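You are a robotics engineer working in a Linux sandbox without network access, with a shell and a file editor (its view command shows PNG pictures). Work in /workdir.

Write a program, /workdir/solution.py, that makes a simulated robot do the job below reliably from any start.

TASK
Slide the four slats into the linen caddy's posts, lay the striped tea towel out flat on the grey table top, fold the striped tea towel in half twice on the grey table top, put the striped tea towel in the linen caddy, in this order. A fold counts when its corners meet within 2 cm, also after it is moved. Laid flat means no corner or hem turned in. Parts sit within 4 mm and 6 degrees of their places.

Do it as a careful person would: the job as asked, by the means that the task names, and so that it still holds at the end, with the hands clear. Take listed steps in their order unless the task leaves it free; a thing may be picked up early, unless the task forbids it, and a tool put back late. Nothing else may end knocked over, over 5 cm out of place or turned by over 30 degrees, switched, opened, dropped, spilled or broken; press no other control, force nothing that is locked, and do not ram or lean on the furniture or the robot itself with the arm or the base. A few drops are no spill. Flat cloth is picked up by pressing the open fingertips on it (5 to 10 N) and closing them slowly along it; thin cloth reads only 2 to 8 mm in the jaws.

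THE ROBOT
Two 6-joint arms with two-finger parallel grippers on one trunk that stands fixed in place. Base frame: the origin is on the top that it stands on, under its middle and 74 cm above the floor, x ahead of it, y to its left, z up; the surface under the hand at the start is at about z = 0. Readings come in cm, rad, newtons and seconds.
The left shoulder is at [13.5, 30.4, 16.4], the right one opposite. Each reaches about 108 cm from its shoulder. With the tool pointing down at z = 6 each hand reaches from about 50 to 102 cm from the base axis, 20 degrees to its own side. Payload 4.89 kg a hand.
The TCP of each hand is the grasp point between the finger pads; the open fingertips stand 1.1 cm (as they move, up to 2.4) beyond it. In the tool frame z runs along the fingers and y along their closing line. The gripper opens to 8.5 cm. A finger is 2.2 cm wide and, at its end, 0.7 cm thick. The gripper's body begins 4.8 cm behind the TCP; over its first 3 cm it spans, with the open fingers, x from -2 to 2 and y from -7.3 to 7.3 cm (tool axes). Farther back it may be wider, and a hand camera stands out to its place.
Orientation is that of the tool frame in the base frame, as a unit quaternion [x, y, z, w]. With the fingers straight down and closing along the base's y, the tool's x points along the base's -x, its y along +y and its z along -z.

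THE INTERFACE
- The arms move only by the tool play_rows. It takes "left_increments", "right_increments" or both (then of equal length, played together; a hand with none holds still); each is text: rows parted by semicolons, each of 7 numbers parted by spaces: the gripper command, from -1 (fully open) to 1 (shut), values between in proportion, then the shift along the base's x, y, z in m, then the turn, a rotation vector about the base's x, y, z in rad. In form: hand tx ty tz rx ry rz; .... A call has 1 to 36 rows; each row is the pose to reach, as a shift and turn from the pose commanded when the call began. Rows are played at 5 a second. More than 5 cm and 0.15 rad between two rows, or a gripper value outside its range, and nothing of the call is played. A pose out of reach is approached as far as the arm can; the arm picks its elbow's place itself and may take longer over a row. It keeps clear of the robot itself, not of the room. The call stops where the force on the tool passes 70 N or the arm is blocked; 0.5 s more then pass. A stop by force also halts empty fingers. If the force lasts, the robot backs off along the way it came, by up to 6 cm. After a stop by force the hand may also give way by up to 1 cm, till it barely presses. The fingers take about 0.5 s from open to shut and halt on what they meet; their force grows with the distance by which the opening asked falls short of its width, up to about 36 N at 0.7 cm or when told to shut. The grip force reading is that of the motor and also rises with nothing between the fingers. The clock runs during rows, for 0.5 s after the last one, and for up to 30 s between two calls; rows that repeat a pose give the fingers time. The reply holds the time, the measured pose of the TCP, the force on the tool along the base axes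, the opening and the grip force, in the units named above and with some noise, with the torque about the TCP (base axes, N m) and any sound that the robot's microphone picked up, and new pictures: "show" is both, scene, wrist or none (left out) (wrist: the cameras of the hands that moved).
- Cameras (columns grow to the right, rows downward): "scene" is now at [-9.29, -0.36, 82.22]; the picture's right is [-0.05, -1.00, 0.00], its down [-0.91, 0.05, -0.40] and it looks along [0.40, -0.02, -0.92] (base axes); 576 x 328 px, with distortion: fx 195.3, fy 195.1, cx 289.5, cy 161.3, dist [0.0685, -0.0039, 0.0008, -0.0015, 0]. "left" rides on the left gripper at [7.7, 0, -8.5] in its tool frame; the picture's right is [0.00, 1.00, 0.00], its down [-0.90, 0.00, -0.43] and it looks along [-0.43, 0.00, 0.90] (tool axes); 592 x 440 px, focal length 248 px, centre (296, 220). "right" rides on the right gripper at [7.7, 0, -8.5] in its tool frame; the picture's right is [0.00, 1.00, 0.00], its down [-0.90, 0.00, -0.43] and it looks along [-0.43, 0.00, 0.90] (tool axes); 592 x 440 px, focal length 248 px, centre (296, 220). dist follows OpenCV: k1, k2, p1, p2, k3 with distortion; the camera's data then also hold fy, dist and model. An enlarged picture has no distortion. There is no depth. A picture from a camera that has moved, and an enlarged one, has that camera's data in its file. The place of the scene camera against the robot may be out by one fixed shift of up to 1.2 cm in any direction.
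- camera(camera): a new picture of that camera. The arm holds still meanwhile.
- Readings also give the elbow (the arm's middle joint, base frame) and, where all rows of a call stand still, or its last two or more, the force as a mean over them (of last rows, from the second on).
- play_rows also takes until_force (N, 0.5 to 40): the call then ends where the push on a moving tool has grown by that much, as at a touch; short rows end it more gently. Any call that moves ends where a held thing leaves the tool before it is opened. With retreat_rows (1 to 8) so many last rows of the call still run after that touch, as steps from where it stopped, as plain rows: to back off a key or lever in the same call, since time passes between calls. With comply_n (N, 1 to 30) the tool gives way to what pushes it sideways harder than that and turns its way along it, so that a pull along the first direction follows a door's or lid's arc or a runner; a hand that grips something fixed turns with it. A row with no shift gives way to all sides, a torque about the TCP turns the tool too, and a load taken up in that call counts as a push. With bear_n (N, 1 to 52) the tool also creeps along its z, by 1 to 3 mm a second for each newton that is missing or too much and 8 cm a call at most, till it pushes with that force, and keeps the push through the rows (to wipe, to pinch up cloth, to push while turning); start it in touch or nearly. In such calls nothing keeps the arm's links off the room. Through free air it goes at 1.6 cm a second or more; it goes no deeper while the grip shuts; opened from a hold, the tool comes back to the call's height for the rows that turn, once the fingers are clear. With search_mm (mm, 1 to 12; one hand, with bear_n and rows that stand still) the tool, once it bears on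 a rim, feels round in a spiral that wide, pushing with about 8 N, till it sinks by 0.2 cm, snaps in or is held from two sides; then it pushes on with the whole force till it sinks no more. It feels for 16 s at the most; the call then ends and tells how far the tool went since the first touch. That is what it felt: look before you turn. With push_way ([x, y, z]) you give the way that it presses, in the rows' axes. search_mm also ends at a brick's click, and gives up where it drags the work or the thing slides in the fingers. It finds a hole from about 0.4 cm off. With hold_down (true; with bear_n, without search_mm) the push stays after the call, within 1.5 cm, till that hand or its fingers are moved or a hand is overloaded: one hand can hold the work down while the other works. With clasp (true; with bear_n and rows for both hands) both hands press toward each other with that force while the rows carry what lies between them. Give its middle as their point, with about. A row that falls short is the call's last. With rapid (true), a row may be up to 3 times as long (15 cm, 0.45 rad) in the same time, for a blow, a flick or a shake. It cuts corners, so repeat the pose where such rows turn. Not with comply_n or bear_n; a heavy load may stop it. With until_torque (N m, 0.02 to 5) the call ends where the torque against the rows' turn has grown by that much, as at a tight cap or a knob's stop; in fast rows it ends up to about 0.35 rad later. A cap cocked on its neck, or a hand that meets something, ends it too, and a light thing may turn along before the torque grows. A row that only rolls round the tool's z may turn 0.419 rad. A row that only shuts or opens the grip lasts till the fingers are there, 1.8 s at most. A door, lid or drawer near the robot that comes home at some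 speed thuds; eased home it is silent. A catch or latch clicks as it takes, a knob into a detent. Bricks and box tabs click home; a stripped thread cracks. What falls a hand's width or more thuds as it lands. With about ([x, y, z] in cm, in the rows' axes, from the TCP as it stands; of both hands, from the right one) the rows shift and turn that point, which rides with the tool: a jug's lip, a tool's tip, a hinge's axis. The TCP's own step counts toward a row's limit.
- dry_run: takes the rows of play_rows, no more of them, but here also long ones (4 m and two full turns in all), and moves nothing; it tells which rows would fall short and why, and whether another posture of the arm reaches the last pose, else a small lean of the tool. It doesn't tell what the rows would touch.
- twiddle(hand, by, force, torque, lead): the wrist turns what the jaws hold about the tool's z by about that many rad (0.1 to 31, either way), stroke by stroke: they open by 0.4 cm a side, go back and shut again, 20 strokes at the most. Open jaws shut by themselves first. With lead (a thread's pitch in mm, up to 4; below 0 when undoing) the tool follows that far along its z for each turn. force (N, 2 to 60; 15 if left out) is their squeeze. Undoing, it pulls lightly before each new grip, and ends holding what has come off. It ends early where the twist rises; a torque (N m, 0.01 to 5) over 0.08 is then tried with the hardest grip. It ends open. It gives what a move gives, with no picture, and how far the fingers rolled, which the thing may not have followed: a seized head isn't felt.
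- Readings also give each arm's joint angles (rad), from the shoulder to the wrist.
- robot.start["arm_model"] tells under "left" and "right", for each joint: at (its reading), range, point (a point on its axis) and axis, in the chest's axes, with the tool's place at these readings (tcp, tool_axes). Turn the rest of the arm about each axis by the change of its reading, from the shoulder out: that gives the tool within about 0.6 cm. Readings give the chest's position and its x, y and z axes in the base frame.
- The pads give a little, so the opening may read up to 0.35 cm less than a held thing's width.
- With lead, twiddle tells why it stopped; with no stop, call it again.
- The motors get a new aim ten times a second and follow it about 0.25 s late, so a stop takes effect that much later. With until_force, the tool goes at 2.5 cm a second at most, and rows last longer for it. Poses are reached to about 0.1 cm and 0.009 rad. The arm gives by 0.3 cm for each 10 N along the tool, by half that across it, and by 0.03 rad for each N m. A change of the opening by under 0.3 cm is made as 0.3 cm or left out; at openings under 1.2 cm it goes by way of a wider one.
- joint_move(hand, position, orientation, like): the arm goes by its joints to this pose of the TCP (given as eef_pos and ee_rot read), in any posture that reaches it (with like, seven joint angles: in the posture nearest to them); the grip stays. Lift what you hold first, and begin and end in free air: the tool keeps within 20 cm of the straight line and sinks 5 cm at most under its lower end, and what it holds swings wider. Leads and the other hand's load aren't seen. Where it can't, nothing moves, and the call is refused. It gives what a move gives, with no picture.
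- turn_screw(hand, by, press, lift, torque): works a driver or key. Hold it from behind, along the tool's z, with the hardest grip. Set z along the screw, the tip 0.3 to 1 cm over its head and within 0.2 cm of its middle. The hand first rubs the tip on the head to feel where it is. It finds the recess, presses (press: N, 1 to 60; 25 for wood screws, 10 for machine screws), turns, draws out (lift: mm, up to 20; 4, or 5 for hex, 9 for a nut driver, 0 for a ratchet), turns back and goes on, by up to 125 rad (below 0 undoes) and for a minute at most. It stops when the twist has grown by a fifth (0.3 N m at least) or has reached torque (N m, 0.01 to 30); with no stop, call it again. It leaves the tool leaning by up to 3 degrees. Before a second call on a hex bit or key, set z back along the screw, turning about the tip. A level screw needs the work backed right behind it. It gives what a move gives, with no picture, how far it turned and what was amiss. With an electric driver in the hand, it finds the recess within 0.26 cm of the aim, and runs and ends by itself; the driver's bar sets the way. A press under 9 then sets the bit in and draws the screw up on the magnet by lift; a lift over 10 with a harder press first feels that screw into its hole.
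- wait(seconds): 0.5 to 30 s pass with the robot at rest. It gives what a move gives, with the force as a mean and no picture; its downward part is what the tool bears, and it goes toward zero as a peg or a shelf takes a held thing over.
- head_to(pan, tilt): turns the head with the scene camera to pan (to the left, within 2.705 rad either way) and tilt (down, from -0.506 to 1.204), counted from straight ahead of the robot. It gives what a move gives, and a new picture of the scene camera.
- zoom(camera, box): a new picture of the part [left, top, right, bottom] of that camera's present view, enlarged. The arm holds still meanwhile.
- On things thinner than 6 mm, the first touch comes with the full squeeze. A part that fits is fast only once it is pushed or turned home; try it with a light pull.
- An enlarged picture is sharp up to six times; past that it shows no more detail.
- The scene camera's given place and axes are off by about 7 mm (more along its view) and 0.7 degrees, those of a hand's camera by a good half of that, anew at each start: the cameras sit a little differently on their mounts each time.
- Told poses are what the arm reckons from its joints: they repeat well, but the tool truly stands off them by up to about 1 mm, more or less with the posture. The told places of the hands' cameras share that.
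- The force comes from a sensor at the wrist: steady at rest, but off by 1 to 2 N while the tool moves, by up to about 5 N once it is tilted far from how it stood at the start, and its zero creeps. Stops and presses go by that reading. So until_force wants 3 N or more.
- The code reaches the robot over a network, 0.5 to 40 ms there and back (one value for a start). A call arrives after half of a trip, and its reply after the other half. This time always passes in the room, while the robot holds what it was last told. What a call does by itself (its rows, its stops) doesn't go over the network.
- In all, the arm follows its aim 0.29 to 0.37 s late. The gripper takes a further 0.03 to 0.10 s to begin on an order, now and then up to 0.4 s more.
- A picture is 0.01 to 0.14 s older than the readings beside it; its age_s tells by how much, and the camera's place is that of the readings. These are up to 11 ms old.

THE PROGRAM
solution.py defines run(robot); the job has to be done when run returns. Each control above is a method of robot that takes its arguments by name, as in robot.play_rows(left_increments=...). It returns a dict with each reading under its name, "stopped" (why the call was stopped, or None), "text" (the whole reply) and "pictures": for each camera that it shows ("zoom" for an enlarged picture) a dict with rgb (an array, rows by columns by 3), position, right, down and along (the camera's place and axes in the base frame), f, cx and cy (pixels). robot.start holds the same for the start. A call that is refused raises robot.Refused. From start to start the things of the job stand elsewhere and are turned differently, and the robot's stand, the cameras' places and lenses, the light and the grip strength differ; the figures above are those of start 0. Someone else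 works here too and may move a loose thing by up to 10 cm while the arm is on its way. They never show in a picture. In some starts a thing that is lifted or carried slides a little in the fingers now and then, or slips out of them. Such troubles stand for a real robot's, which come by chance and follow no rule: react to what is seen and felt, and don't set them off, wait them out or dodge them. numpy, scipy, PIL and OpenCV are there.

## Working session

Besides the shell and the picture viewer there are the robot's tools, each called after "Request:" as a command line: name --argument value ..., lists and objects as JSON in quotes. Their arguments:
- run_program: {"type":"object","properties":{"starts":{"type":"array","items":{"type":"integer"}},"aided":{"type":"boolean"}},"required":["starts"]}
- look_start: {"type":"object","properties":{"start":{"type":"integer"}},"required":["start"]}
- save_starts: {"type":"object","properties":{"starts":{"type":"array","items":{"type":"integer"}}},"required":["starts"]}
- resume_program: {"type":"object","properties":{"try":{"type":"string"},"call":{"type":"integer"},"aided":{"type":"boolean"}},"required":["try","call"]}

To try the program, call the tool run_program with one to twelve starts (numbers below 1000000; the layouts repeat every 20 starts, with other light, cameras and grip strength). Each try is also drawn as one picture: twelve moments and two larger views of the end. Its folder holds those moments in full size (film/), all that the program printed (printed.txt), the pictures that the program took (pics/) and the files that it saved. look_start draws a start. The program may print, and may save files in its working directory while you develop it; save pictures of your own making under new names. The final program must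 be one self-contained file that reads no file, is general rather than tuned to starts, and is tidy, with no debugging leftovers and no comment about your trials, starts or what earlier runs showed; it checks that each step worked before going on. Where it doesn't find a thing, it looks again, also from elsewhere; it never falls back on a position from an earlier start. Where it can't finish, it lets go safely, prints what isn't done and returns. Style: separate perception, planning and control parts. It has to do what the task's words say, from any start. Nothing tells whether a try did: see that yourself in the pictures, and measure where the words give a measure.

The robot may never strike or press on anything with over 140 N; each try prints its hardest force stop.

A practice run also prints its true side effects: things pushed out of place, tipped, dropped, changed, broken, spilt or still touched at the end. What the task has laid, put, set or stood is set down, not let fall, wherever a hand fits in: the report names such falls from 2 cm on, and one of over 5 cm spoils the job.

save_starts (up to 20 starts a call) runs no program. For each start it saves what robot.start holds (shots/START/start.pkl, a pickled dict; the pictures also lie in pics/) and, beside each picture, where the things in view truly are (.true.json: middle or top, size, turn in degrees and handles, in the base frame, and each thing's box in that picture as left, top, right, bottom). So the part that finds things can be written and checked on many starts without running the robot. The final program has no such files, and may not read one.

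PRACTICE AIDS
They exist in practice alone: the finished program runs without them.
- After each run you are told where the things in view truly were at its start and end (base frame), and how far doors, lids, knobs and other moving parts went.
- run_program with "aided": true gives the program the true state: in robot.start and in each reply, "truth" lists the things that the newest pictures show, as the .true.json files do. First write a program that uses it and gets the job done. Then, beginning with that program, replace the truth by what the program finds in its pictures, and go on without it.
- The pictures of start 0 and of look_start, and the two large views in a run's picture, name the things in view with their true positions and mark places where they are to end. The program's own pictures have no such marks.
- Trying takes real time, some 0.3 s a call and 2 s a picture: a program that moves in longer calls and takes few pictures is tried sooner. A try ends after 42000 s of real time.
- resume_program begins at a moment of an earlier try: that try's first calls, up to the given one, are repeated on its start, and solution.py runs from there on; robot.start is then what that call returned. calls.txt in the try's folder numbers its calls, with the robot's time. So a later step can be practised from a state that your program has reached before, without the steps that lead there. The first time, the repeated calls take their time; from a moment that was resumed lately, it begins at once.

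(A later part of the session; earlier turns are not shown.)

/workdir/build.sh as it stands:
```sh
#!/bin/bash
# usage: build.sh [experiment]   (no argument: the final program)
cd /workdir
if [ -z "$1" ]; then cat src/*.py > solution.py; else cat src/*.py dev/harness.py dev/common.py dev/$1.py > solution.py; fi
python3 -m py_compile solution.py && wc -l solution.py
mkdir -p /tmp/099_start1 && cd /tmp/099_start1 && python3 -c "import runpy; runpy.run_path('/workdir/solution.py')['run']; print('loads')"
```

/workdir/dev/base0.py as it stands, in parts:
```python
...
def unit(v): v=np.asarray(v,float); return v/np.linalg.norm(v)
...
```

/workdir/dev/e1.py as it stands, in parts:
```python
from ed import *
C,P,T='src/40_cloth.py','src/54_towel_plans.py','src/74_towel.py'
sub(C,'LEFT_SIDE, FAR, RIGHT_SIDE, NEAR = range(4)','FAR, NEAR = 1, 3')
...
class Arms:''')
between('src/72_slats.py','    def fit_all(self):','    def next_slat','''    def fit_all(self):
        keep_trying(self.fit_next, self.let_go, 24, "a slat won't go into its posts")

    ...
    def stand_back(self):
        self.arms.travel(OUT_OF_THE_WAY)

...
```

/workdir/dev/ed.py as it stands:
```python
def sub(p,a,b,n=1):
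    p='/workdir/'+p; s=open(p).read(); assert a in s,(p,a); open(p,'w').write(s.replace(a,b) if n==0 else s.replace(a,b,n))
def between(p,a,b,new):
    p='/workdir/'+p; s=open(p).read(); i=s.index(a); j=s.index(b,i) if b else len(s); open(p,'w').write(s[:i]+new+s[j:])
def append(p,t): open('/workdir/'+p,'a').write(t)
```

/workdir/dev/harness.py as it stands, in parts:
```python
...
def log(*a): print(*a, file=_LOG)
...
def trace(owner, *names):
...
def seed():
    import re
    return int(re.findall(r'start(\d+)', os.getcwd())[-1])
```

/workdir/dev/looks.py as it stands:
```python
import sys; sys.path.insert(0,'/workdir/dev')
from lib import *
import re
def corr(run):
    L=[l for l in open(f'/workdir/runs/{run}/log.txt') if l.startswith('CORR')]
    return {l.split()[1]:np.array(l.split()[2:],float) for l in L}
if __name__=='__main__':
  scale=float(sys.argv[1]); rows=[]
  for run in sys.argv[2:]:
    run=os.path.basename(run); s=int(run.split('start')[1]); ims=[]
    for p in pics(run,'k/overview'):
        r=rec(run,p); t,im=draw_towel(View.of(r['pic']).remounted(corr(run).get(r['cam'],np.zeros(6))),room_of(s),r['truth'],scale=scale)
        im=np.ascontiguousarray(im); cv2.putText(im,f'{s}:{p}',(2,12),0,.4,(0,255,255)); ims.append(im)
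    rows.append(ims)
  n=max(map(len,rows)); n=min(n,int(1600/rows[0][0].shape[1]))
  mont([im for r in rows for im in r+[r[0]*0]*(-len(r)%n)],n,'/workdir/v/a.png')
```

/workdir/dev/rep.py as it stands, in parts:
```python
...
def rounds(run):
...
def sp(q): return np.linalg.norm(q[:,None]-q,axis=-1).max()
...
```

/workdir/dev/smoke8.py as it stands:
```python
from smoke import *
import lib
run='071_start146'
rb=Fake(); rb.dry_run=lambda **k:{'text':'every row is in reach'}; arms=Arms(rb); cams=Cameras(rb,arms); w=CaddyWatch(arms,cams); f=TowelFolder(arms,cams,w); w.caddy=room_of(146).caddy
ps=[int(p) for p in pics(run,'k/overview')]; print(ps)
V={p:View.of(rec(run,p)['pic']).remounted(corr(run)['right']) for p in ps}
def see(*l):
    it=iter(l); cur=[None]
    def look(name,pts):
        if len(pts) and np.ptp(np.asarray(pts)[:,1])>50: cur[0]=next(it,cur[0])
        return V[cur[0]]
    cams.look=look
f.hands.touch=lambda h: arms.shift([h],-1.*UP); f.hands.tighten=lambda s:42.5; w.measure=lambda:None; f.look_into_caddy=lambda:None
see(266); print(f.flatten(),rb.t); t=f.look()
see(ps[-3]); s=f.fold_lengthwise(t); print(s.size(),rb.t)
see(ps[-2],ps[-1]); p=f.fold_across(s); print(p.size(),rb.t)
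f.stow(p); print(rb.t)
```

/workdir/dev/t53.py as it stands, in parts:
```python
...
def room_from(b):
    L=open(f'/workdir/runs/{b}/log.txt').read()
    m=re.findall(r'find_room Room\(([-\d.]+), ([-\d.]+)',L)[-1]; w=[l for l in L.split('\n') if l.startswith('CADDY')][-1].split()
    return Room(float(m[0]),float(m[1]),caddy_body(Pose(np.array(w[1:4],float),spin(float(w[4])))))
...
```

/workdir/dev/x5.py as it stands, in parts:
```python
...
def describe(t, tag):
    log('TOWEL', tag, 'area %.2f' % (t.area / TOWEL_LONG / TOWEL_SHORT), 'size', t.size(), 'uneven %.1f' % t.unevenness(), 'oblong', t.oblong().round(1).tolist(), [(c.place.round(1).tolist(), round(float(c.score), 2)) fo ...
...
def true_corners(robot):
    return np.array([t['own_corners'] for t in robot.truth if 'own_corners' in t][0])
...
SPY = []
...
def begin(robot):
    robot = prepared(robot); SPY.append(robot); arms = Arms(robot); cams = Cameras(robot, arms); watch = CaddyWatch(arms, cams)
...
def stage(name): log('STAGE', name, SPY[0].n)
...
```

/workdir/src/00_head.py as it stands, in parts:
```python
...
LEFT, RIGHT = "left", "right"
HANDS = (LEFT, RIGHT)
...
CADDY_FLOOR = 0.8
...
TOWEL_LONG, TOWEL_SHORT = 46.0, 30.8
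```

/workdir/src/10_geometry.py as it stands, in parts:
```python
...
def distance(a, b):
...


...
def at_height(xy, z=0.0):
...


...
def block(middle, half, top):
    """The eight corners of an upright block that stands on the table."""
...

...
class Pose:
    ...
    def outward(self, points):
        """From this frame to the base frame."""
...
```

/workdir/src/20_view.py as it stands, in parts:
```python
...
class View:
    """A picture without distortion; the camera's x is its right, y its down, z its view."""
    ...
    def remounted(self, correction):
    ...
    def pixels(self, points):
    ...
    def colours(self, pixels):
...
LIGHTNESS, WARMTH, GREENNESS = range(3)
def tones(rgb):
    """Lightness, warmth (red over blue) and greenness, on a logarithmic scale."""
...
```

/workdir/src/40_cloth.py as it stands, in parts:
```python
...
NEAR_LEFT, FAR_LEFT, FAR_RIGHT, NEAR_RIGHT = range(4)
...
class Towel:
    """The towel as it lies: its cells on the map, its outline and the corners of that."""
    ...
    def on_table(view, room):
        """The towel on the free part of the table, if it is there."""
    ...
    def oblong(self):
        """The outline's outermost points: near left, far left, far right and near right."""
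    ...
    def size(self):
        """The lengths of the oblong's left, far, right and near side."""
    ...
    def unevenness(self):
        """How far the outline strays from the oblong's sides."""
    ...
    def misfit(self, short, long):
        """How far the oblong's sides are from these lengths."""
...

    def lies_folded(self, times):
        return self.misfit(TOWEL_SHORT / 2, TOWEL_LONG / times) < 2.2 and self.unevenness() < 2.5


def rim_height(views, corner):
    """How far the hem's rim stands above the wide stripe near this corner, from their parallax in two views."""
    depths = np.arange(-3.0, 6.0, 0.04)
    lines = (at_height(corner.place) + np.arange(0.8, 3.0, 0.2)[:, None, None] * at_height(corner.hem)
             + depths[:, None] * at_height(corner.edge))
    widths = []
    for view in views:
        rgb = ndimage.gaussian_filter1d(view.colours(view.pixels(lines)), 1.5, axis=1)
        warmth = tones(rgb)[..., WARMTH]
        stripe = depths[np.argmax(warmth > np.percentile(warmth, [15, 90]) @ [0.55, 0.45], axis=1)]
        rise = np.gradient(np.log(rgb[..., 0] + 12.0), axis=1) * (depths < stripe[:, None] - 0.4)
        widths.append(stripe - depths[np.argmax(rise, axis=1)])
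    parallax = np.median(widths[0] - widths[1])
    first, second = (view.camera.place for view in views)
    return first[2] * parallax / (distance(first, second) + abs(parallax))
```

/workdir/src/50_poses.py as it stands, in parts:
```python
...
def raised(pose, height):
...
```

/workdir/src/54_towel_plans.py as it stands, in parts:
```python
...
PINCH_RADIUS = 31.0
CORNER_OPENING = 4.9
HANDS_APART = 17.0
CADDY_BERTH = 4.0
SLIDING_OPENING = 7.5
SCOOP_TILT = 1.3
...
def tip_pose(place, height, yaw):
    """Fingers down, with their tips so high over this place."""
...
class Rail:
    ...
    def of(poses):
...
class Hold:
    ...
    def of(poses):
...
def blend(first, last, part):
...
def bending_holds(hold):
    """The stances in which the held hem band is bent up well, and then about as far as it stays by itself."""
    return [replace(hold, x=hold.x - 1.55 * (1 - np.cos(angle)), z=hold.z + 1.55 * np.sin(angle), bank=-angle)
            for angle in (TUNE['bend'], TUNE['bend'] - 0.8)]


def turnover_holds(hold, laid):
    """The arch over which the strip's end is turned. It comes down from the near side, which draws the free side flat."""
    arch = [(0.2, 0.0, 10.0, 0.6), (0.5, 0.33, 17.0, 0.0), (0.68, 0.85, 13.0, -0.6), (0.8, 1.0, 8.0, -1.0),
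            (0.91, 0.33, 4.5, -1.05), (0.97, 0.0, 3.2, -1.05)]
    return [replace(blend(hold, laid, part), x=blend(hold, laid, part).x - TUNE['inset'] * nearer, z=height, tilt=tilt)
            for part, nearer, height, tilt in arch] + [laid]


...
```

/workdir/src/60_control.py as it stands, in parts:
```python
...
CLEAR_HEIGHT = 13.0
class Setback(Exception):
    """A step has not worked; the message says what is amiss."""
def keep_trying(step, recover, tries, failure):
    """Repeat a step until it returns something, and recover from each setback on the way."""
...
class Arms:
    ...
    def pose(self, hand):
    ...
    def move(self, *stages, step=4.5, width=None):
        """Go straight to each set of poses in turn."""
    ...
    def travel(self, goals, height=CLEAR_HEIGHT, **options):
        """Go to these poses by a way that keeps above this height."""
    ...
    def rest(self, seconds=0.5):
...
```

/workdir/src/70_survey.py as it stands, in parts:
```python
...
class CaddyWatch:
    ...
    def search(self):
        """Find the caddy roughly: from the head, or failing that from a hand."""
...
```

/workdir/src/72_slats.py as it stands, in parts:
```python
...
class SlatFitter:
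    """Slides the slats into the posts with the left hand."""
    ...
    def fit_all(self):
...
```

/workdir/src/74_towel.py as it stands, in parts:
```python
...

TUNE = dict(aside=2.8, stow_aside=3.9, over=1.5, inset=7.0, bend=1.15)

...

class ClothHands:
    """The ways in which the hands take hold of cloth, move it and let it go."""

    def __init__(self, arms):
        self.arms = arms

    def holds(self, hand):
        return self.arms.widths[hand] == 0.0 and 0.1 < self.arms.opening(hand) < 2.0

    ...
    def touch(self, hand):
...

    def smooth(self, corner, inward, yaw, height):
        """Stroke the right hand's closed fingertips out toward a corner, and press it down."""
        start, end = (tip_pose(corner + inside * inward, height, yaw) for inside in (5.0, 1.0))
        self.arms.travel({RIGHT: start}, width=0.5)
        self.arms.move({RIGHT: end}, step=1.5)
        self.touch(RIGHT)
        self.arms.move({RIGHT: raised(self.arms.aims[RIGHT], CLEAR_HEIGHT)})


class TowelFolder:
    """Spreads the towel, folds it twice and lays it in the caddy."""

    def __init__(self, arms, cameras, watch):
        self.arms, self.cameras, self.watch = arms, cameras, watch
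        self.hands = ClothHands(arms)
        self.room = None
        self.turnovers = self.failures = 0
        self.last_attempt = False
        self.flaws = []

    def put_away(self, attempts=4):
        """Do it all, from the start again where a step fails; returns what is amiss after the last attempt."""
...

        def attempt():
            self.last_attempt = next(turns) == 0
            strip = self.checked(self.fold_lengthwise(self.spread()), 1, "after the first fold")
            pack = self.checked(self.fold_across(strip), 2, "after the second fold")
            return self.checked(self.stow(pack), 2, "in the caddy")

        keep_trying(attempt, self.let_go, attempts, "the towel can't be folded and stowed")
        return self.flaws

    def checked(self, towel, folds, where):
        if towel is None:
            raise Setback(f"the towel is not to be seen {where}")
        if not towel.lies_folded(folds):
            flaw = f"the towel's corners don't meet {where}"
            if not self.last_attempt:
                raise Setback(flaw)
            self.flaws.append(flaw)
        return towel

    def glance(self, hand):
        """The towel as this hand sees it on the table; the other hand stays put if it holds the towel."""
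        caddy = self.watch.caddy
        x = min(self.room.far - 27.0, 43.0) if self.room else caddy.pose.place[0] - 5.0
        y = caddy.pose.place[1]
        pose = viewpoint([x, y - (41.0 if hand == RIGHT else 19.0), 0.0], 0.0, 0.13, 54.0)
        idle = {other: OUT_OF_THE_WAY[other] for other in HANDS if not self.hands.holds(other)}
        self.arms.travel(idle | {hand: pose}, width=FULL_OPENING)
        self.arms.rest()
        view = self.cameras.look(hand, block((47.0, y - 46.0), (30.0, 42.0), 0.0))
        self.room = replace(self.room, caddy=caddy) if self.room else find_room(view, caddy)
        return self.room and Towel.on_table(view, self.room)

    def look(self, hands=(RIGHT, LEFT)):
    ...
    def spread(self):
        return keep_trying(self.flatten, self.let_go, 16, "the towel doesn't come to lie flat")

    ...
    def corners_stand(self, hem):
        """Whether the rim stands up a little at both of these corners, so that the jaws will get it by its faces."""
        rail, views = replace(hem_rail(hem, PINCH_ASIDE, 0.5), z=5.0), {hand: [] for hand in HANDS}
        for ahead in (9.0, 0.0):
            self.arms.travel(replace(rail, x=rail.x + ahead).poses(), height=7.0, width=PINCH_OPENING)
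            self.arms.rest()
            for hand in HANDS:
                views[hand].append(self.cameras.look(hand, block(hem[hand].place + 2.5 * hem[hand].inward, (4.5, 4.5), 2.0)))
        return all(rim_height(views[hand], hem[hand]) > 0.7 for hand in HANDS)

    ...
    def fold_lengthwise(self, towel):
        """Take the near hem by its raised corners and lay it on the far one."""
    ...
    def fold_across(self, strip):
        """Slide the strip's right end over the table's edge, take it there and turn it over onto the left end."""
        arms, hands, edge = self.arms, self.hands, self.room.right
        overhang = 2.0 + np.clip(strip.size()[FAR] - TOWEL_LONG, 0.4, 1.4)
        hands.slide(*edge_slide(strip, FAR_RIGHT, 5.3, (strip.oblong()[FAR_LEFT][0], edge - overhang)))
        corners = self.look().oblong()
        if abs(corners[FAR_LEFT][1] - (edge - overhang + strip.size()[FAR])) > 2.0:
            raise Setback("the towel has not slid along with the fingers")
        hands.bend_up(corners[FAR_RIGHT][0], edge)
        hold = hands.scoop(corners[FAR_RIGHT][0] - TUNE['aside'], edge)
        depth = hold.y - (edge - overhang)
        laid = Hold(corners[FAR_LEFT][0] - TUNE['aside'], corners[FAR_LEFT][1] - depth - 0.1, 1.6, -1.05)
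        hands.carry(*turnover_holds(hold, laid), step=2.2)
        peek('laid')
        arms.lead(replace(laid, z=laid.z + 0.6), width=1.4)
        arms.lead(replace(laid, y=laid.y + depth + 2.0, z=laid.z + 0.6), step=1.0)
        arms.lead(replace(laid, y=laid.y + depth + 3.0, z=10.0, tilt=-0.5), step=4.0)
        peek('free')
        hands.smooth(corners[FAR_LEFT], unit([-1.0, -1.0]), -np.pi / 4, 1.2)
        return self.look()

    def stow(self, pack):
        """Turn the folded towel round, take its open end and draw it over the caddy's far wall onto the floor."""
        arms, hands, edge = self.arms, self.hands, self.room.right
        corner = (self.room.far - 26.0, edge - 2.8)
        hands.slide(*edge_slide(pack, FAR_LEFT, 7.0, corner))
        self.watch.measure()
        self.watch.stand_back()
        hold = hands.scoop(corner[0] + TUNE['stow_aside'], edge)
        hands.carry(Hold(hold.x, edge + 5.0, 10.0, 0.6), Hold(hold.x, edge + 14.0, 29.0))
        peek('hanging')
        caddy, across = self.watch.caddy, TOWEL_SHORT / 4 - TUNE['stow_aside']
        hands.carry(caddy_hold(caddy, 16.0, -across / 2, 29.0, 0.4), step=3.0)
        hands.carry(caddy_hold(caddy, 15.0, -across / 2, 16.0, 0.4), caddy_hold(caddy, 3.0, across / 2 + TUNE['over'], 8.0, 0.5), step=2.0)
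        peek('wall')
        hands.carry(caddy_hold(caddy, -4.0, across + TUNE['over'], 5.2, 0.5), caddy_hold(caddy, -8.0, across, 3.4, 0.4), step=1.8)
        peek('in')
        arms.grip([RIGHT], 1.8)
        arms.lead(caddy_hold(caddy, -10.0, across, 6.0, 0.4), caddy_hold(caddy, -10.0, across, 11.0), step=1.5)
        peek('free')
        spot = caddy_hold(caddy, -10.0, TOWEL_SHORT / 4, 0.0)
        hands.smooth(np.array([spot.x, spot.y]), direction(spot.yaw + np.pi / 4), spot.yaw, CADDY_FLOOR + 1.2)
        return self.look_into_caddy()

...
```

```bash
cd /workdir/dev && cat > t56.py <<'EOF'
from t53 import *
rows=[]
for run in sorted(glob.glob('/workdir/runs/07[0-3]*')):
    b=os.path.basename(run); n=None
    for l in open(run+'/log.txt'):
        if l.startswith('#') and 'PIC' in l: n=int(l.split()[0][1:])
        if l.startswith('TOWEL  area') and float(re.search(r'area ([\d.]+)',l).group(1))>0.95:
            r=rec(b,n); v=View.of(r['pic']).remounted(corr(b)[r['cam']])
            try: t=Towel.on_table(v,room_from(b))
            except Exception as e: continue
            c=np.array([x['own_corners'] for x in r['truth'] if 'own_corners' in x][0]); op=[x['lies_open'] for x in r['truth'] if 'own_corners' in x][0]
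            mis=t.misfit(TOWEL_SHORT,TOWEL_LONG); un=t.unevenness()
            if mis>2.0 or un>2.4: continue
            sc=[max([k.score for k in t.corners if distance(k.place,p)<1.0],default=0) for p in t.oblong()]
            tc=[c[np.argmin(np.linalg.norm(c[:,:2]-p,axis=1))] for p in t.oblong()]
            d=[distance(q[:2],p) for q,p in zip(tc,t.oblong())]
            if min(sc)<0.8 or mis>1.3 or un>1.9 or max(d)>1.2: print(b[:3],b[-3:],n,'mis %.1f un %.1f a %.2f'%(mis,un,t.area/46/30.8),'sc',np.round(sc,2),'d',np.round(d,1),'z',np.array(tc)[:,2],op)
            rows.append(1)
print(len(rows))
EOF
python3 t56.py
```

```text
071 140 245 mis 0.6 un 1.3 a 1.02 sc [0.95 1.06 0.77 1.02] d [0.1 0.1 0.5 0.5] z [0.5 0.1 0.1 0.7] 1.0
071 142 208 mis 1.3 un 1.5 a 1.02 sc [0.78 1.03 1.02 1.04] d [0.6 0.1 0.1 0.5] z [1.3 0.1 0.1 1.2] 1.0
071 142 230 mis 0.7 un 1.5 a 1.03 sc [1.01 0.72 1.03 1.  ] d [0.5 0.6 0.1 0.6] z [1.3 0.1 0.1 1.4] 1.0
071 142 270 mis 1.5 un 1.5 a 1.01 sc [1.05 1.   0.7  1.  ] d [0.2 0.4 0.3 0.4] z [0.3 0.1 0.1 1.1] 0.99
071 142 330 mis 1.1 un 1.8 a 1.01 sc [0.71 1.01 1.02 1.01] d [0.4 0.1 0.1 0.6] z [0.8 0.1 0.1 1.2] 0.99
071 142 357 mis 0.6 un 1.3 a 1.03 sc [1.   0.49 1.02 0.97] d [0.4 0.8 0.2 0.6] z [1.3 1.1 0.1 1.5] 1.0
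071 142 451 mis 1.7 un 1.8 a 1.00 sc [1.02 1.01 0.83 1.03] d [0.3 0.4 0.3 0.5] z [0.9 0.6 0.3 1.1] 0.98
071 142 515 mis 2.0 un 1.9 a 1.00 sc [0.64 1.   1.04 1.06] d [0.7 0.2 0.2 0.8] z [1.5 0.1 0.1 1.7] 0.98
071 142 536 mis 0.9 un 1.7 a 1.03 sc [1.   0.61 1.01 0.98] d [0.5 0.4 0.3 0.7] z [1.3 0.1 0.1 1.4] 1.0
071 143 270 mis 1.6 un 1.4 a 1.02 sc [0.85 0.97 1.   1.03] d [0.5 0.3 0.2 0. ] z [1.4 0.1 0.1 0.1] 1.0
071 144 241 mis 1.1 un 1.5 a 1.02 sc [0.96 0.77 1.01 1.03] d [0.6 0.8 0.  0.1] z [1.2 1.1 0.1 0.1] 0.99
071 145 346 mis 0.8 un 1.5 a 1.03 sc [0.99 1.02 0.95 1.01] d [0.3 0.2 1.3 0.6] z [1.  0.2 1.5 1. ] 1.0
071 145 374 mis 1.6 un 0.9 a 0.98 sc [0.92 1.01 1.02 1.06] d [0.7 0.2 0.3 0.3] z [2.2 0.1 0.1 0.2] 0.96
071 149 255 mis 1.8 un 2.3 a 0.97 sc [1.04 1.04 0.99 0.39] d [0.4 0.6 0.6 0.1] z [0.1 0.9 1.2 0.2] 0.96
071 149 316 mis 1.1 un 2.0 a 1.01 sc [0.   0.97 0.98 0.99] d [1.  0.4 0.1 0.2] z [2.7 0.1 0.3 0.7] 0.98
071 154 310 mis 0.9 un 1.3 a 1.03 sc [1.01 0.45 0.99 1.04] d [0.4 0.4 0.2 0.1] z [0.9 0.5 0.1 0.1] 1.0
071 154 506 mis 0.8 un 1.4 a 1.01 sc [1.06 0.55 0.93 0.95] d [0.2 0.6 0.6 0.4] z [0.1 0.2 0.1 1.5] 0.99
071 154 549 mis 1.4 un 1.1 a 1.02 sc [1.01 0.64 1.01 1.02] d [0.3 1.3 0.2 0.2] z [0.5 0.2 0.1 0.1] 1.0
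072 160 131 mis 1.6 un 1.1 a 1.01 sc [1.01 0.98 1.06 0.9 ] d [0.3 0.5 0.5 0.3] z [1.2 0.8 0.6 0.1] 0.97
072 163 253 mis 1.6 un 1.4 a 1.01 sc [1.06 1.03 1.04 1.04] d [0.1 0.2 0.1 0.1] z [0.1 0.1 0.1 0.2] 1.0
072 164 92 mis 1.0 un 1.5 a 1.01 sc [0.15 0.09 1.03 0.78] d [1.2 1.8 0.1 0.3] z [0.1 1.3 0.1 0.1] 0.98
072 164 141 mis 0.9 un 1.7 a 1.02 sc [1.03 0.69 0.77 1.01] d [0.2 1.7 1.3 0. ] z [0.1 1.5 0.1 0.2] 0.99
072 168 397 mis 0.9 un 1.0 a 1.01 sc [1.   1.   0.69 1.03] d [0.3 0.4 0.4 0.5] z [0.2 0.1 0.4 1.7] 0.99
072 169 140 mis 1.2 un 1.4 a 1.02 sc [0.47 1.01 1.02 1.03] d [0.5 0.3 0.2 0.2] z [2.  0.3 0.4 0.7] 1.0
072 169 262 mis 1.9 un 1.7 a 1.00 sc [1.03 1.06 1.02 0.75] d [0.3 0.4 0.2 0.1] z [0.1 0.1 0.1 0.1] 0.99
072 169 276 mis 1.1 un 1.0 a 1.00 sc [1.03 0.   0.99 1.01] d [0.2 1.7 0.1 0.3] z [ 0.1 -0.6  0.1  0.1] 1.0
072 169 335 mis 1.3 un 1.7 a 1.01 sc [0.92 1.03 1.02 0.96] d [0.2 0.3 0.5 0.5] z [1.1 0.1 0.6 1.5] 0.98
072 170 231 mis 1.9 un 1.3 a 0.97 sc [0.72 1.03 0.88 1.04] d [0.9 0.6 0.8 0.3] z [0.1 0.9 1.1 0.2] 0.95
073 172 374 mis 0.9 un 1.5 a 1.03 sc [1.   1.   1.04 1.02] d [0.7 0.7 1.3 0.7] z [1.5 1.2 2.  1.4] 0.99
073 175 214 mis 0.8 un 1.3 a 1.02 sc [0.99 0.55 1.06 1.02] d [0.2 1.4 0.3 0.6] z [0.7 2.4 0.1 1.1] 1.0
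073 175 237 mis 1.3 un 1.4 a 1.03 sc [0.77 1.05 1.01 1.04] d [0.2 0.1 0.2 0.7] z [0.1 0.1 0.1 1.1] 1.0
073 175 341 mis 1.1 un 1.1 a 1.01 sc [0.98 1.   0.   1.  ] d [0.3 0.4 1.8 0.2] z [1.  0.1 0.1 0.1] 0.99
073 178 228 mis 0.7 un 1.3 a 1.03 sc [1.06 1.03 1.04 0.98] d [0.2 1.6 0.3 0.6] z [1.3 2.5 0.1 1.5] 1.0
073 179 429 mis 1.7 un 2.2 a 0.98 sc [0.99 1.02 1.04 1.03] d [0.4 0.7 0.7 0.2] z [1.  1.  0.9 0.4] 0.95
073 180 202 mis 0.8 un 1.0 a 1.04 sc [1.1  0.79 0.97 1.04] d [0.4 0.6 0.3 0.4] z [1.3 1.  0.1 0.9] 1.0
073 180 356 mis 0.9 un 2.0 a 1.02 sc [0.   1.06 1.02 0.14] d [1.5 0.2 0.1 1.7] z [0.1 0.1 0.1 0.1] 0.99
073 184 255 mis 1.4 un 2.0 a 1.00 sc [0.88 0.14 0.99 1.03] d [0.7 1.3 0.2 0.8] z [1.  0.1 0.1 2.1] 0.98
073 184 279 mis 1.8 un 1.7 a 1.01 sc [0.92 0.99 0.97 1.  ] d [0.6 0.4 0.1 0.3] z [1.2 0.1 0.1 1. ] 0.99
073 184 302 mis 0.8 un 1.3 a 1.02 sc [1.03 0.81 0.68 0.98] d [0.6 0.7 1.1 0.6] z [1.2 0.1 0.1 1.5] 1.0
073 189 369 mis 1.1 un 1.7 a 1.02 sc [1.04 0.79 0.98 0.98] d [0.2 0.7 0.3 0.3] z [0.3 0.1 0.1 0.2] 0.99
168
```

```bash
cd /workdir/dev && python3 - <<'EOF'
from rep import *
for run in sorted(glob.glob('/workdir/runs/07[0-3]*')):
    for S in rounds(run):
        if 'fold1' not in S: continue
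        i=S['i']; c=S['flat'][0][i]; d=S['fold1'][0][i]
        print(run[14:17],run[-3:],'z',c[:,2],'f1 L %.1f R %.1f'%(np.linalg.norm(d[0]-d[1]),np.linalg.norm(d[3]-d[2])),'z',d[:,2],*['%s %.1f'%(k,sp(S[k][0])) for k in('fold2','stowed') if k in S])
EOF
```

```text
071 140 z [2.1 0.1 0.1 1.3] f1 L 1.2 R 0.4 z [0.6 0.1 0.1 0.3] fold2 2.4 stowed 2.5
071 141 z [1.  0.1 0.2 0.8] f1 L 2.8 R 0.8 z [0.5 0.1 0.1 0.5]
071 143 z [0.6 0.1 0.1 1.1] f1 L 0.9 R 0.7 z [0.9 0.1 0.1 0.5] fold2 1.5 stowed 1.3
071 144 z [1.1 0.1 0.1 1.2] f1 L 2.6 R 0.4 z [1.4 0.1 0.1 0.2] fold2 3.5 stowed 3.8
071 145 z [1.1 0.1 0.1 1.2] f1 L 0.6 R 2.3 z [0.7 0.1 0.1 1.2] fold2 3.0 stowed 3.8
071 146 z [1.  0.2 0.1 1.4] f1 L 0.8 R 0.4 z [0.3 0.2 0.1 0.3] fold2 0.9 stowed 1.4
071 147 z [1.3 0.1 0.1 1.3] f1 L 2.7 R 0.5 z [1.6 0.1 0.1 0.3] fold2 1.9 stowed 2.0
071 148 z [1.7 0.1 0.1 0.6] f1 L 3.1 R 2.4 z [0.1 0.1 0.1 0.2]
071 149 z [1.4 0.1 0.1 0.1] f1 L 0.9 R 2.2 z [0.3 0.1 0.1 0.7] fold2 2.6 stowed 2.8
071 152 z [1.7 0.1 0.1 1.8] f1 L 1.3 R 1.6 z [0.6 0.1 0.1 1.2] fold2 1.9 stowed 1.8
072 161 z [1.2 0.1 1.  1.1] f1 L 1.2 R 0.4 z [0.6 0.1 0.9 1.2] fold2 1.7
072 162 z [1.1 0.1 0.1 1.1] f1 L 0.9 R 0.2 z [0.8 0.1 0.1 0.2] fold2 2.5
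072 163 z [1.5 0.6 0.1 1.3] f1 L 1.0 R 0.7 z [0.6 0.6 0.1 0.1] fold2 3.1
072 164 z [1.1 1.  0.1 1.1] f1 L 0.6 R 0.8 z [1.1 0.8 0.1 0.5] fold2 5.5
072 165 z [1.1 0.1 0.5 1.3] f1 L 0.2 R 0.5 z [0.3 0.1 0.4 0.5] fold2 6.8
072 166 z [1.6 0.5 0.1 1.3] f1 L 0.3 R 0.2 z [0.5 0.3 0.1 0.3] fold2 2.6
072 167 z [1.7 0.7 0.1 1.2] f1 L 0.4 R 0.4 z [0.5 0.4 0.1 0.5] fold2 4.1
072 169 z [1.1 0.1 0.2 1.4] f1 L 0.7 R 1.0 z [0.5 0.1 0.1 0.9] fold2 4.0
072 170 z [0.9 1.1 0.5 1. ] f1 L 1.2 R 1.0 z [1.1 1.  0.4 1. ] fold2 5.7
072 171 z [1.2 0.1 0.1 1. ] f1 L 0.2 R 0.4 z [0.2 0.1 0.1 0.4] fold2 2.5
073 172 z [1.2 1.  0.1 1.1] f1 L 0.5 R 0.5 z [0.3 0.2 0.1 0.2] fold2 1.0 stowed 1.5
073 172 z [1.5 1.2 2.  1.4] f1 L 0.8 R 0.5 z [0.3 0.1 1.  0.9] fold2 1.4 stowed 1.4
073 173 z [1.2 0.9 0.1 1.2] f1 L 0.3 R 0.3 z [0.4 0.3 0.1 0.2] fold2 1.2 stowed 0.9
073 174 z [0.1 1.  0.1 1.2] f1 L 1.9 R 0.3 z [1.1 0.5 0.1 0.2] fold2 1.0 stowed 1.3
073 176 z [1.3 1.1 0.1 1.1] f1 L 0.2 R 0.5 z [0.6 0.4 0.1 0.2] fold2 0.5 stowed 1.4
073 176 z [1.7 0.9 0.2 1.2] f1 L 0.5 R 0.2 z [0.3 0.1 0.1 0.2] fold2 0.8 stowed 0.8
073 177 z [1.2 0.9 0.1 1.2] f1 L 0.5 R 0.3 z [0.6 0.5 0.1 0.3] fold2 1.4 stowed 1.0
073 178 z [1.3 2.5 0.1 1.5] f1 L 0.2 R 0.6 z [0.2 0.1 0.1 0.3] fold2 1.9 stowed 1.6
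073 179 z [1.3 1.1 0.1 1.2] f1 L 0.1 R 0.5 z [0.4 0.3 0.1 0.2] fold2 0.6 stowed 1.0
073 180 z [1.3 1.  0.1 0.9] f1 L 0.2 R 0.5 z [0.4 0.3 0.1 0.2] fold2 1.0 stowed 1.6
073 180 z [2.1 1.1 1.5 1. ] f1 L 0.4 R 0.2 z [0.4 0.3 0.8 1. ] fold2 0.8 stowed 1.1
073 187 z [1.2 1.1 0.1 1.1] f1 L 0.4 R 0.3 z [0.5 0.4 0.1 0.2] fold2 0.6 stowed 0.8
```

```bash
cd /workdir && cp -r src old/src_v11 && cd dev && python3 - <<'EOF'
from ed import *
import re
p='src/74_towel.py'
between(p,"TUNE = dict(","class ClothHands","")
s=open('/workdir/'+p).read(); s=re.sub(r"\n *peek\('\w+'\)","",s); open('/workdir/'+p,'w').write(s)
sub(p,"TUNE['aside']","TURNOVER_ASIDE",0)
sub(p,"TUNE['stow_aside']","STOW_ASIDE",0)
sub(p,"across / 2 + TUNE['over']","across / 2 + 1.5")
sub(p,"across + TUNE['over']","across + 1.5")
between(p,"        def attempt():","    def glance(",'''        def attempt():
            self.last_attempt = next(turns) == 0
            strip = self.fold_lengthwise(self.spread())
            self.insist(strip.lies_folded(1, 1.6), "the first fold has not come out even")
            pack = self.fold_across(strip)
            self.insist(pack.lies_folded(2, 2.0) and self.stripes_show(RIGHT, pack, 1.0), "the second fold has not come out even")
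            pack = self.stow(pack)
            self.insist(pack and pack.lies_folded(2, 4.5) and self.stripes_show(LEFT, pack, CADDY_FLOOR + 1.0),
                        "the towel has not come to lie folded in the caddy")
            return True

        keep_trying(attempt, self.let_go, attempts, "the towel can't be folded and stowed")
        return self.flaws

    def insist(self, done, flaw):
        """A flaw is a setback, but the last attempt is carried through in spite of it."""
        if not done:
            if not self.last_attempt:
                raise Setback(flaw)
            self.flaws.append(flaw)

    def stripes_show(self, hand, pack, height):
        corners = np.array([at_height(corner, height) for corner in np.roll(pack.oblong(), -np.argmax(pack.size()), axis=0)])
        return stripes_run_through(self.cameras.look(hand, corners), corners)

''')
sub(p,"self.let_go, 16,","self.let_go, 24,")
sub(p,"> 0.7 for hand in HANDS","> 0.75 for hand in HANDS")
sub(p,"""        hands.smooth(corners[FAR_LEFT], unit([-1.0, -1.0]), -np.pi / 4, 1.2)
        return self.look()""","""        hands.smooth(corners[FAR_LEFT], unit([-1.0, -1.0]), -np.pi / 4, 1.2)
        hands.pat(corners[NEAR_LEFT] + [1.8, 2.0 - TOWEL_LONG / 2], -np.pi / 4)
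        return self.look([RIGHT])""")
between(p,"    def smooth(self","\n\nclass TowelFolder",'''    def press(self):
        self.touch(RIGHT)
        self.arms.move({RIGHT: raised(self.arms.aims[RIGHT], CLEAR_HEIGHT)})

    def smooth(self, corner, inward, yaw, height):
        """Stroke the right hand's closed fingertips out toward a corner, and press it down."""
        start, end = (tip_pose(corner + inside * inward, height, yaw) for inside in (5.0, 1.0))
        self.arms.travel({RIGHT: start}, width=0.5)
        self.arms.move({RIGHT: end}, step=1.5)
        self.press()

    def pat(self, place, yaw):
        """Press a bulge of the cloth down."""
        self.arms.travel({RIGHT: tip_pose(place, 5.0, yaw)}, width=1.5)
        self.press()
''')
p='src/54_towel_plans.py'
sub(p,"(TUNE['bend'], TUNE['bend'] - 0.8)","(1.15, 0.35)")
between(p,"    arch = [(0.2, 0.0, 10.0, 0.6)","            for part, nearer",'''    arch = [(0.2, 0.0, 10.0, 0.6), (0.5, 2.3, 17.0, 0.0), (0.68, 6.0, 13.0, -0.6), (0.8, 7.0, 8.0, -1.0),
            (0.91, 2.3, 4.5, -1.05), (0.97, 0.0, 3.2, -1.05)]
    return [replace(blend(hold, laid, part), x=blend(hold, laid, part).x - nearer, z=height, tilt=tilt)
''')
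sub(p,"CORNER_OPENING = 4.9\n","CORNER_OPENING = 4.9\nTURNOVER_ASIDE = 2.4\nSTOW_ASIDE = 2.9\n")
p='src/40_cloth.py'
between(p,"    def lies_folded(","def rim_height",'''    def lies_folded(self, times, slack):
        sides = TOWEL_SHORT / 2, TOWEL_LONG / times
        return max(min(self.misfit(*sides), self.misfit(*sides[::-1])), self.unevenness()) < slack


def stripes_run_through(view, corners):
    """Whether all three stripes show along a folded towel, so that no flap lies on it; its first side is a long one."""
    sides = np.linspace(corners[0], corners[1], 30), np.linspace(corners[3], corners[2], 30)
    lines = np.linspace(*sides, 200, axis=1)[3:-3, 6:-6]
    warmth = ndimage.gaussian_filter1d(tones(view.colours(view.pixels(lines)))[..., WARMTH], 1.0, axis=1)
    orange = warmth > np.percentile(warmth, [30, 95]) @ [0.55, 0.45]
    return np.mean((orange[:, 1:] & ~orange[:, :-1]).sum(axis=1) >= 3) > 0.9


''')
EOF
grep -n "TUNE\|peek" ../src/*; cat > y12.py <<'EOF'
T0 = time.time()
class TooSlow(Exception): pass
def minutes(): return (time.time() - T0) / 60
_rim = rim_height
def rim_height(views, corner):
    c = true_corners(SPY[0]); z = c[np.argmin(np.linalg.norm(c[:, :2] - corner.place, axis=1)), 2]; h = _rim(views, corner)
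    log('RIMH', z, round(h, 2))
    return h
trace(None, 'stripes_run_through'); trace(Towel, 'lies_folded')
def staged(name, tag):
    f = getattr(TowelFolder, name)
    def traced(self, *a):
        if name == 'spread': log('TEST', dict(pat=seed() % 3 > 0))
        t = f(self, *a)
        if name == 'stow' and t: describe(t, 'caddy')
        stage(tag); return t
    setattr(TowelFolder, name, traced)
for a in (('spread', 'flat'), ('fold_lengthwise', 'fold1'), ('fold_across', 'fold2'), ('stow', 'stowed')): staged(*a)
_pat = ClothHands.pat
def pat(self, *a):
    if seed() % 3 > 0:
        self.arms.rest(); log('TEST prepat [0 0 0]'); SPY[1].look(RIGHT, SPY[1].arms.pose(RIGHT).outward(block((-1, 0), (8, 7), 0.1) + [0, 0, 3])); _pat(self, *a)
ClothHands.pat = pat
_print = print
def print(*a): log('SETBACK', *a); _print(*a)
def go(robot):
    arms, cams, watch, f = begin(robot)
    keep_trying(watch.get_bearings, watch.stand_back, 3, "the caddy can't be located")
    for h in HANDS: log('CORR', h, *cams.corrections[h])
    fitter = SlatFitter(arms, cams, watch); fitter.fit_all(); log('CADDY', *watch.caddy.pose.place, watch.caddy.pose.yaw); stage('slats')
    fetch = f.fetch
    def timed(*a):
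        if minutes() > 55: raise TooSlow()
        return fetch(*a)
    f.fetch = timed
    try: _print('flaws', f.put_away())
    except TooSlow: _print('cut off')
    watch.stand_back()
EOF
cd .. && ./build.sh y12 && cd dev && sed -i 's/f.look_into_caddy=lambda:None/f.look_into_caddy=lambda:None; f.corners_stand=lambda h:True/' smoke8.py && python3 smoke8.py 2>&1 | tail
```

```text
2203 solution.py
loads
[32, 129, 146, 172, 197, 217, 237, 266, 280, 286, 306]
<lib.Towel object at 0x7f9be8819550> 3.5
[15.57  46.019 15.78  46.824] 32.5
[16.009 22.744 16.367 22.952] 107.70000000000002
168.20000000000005
```

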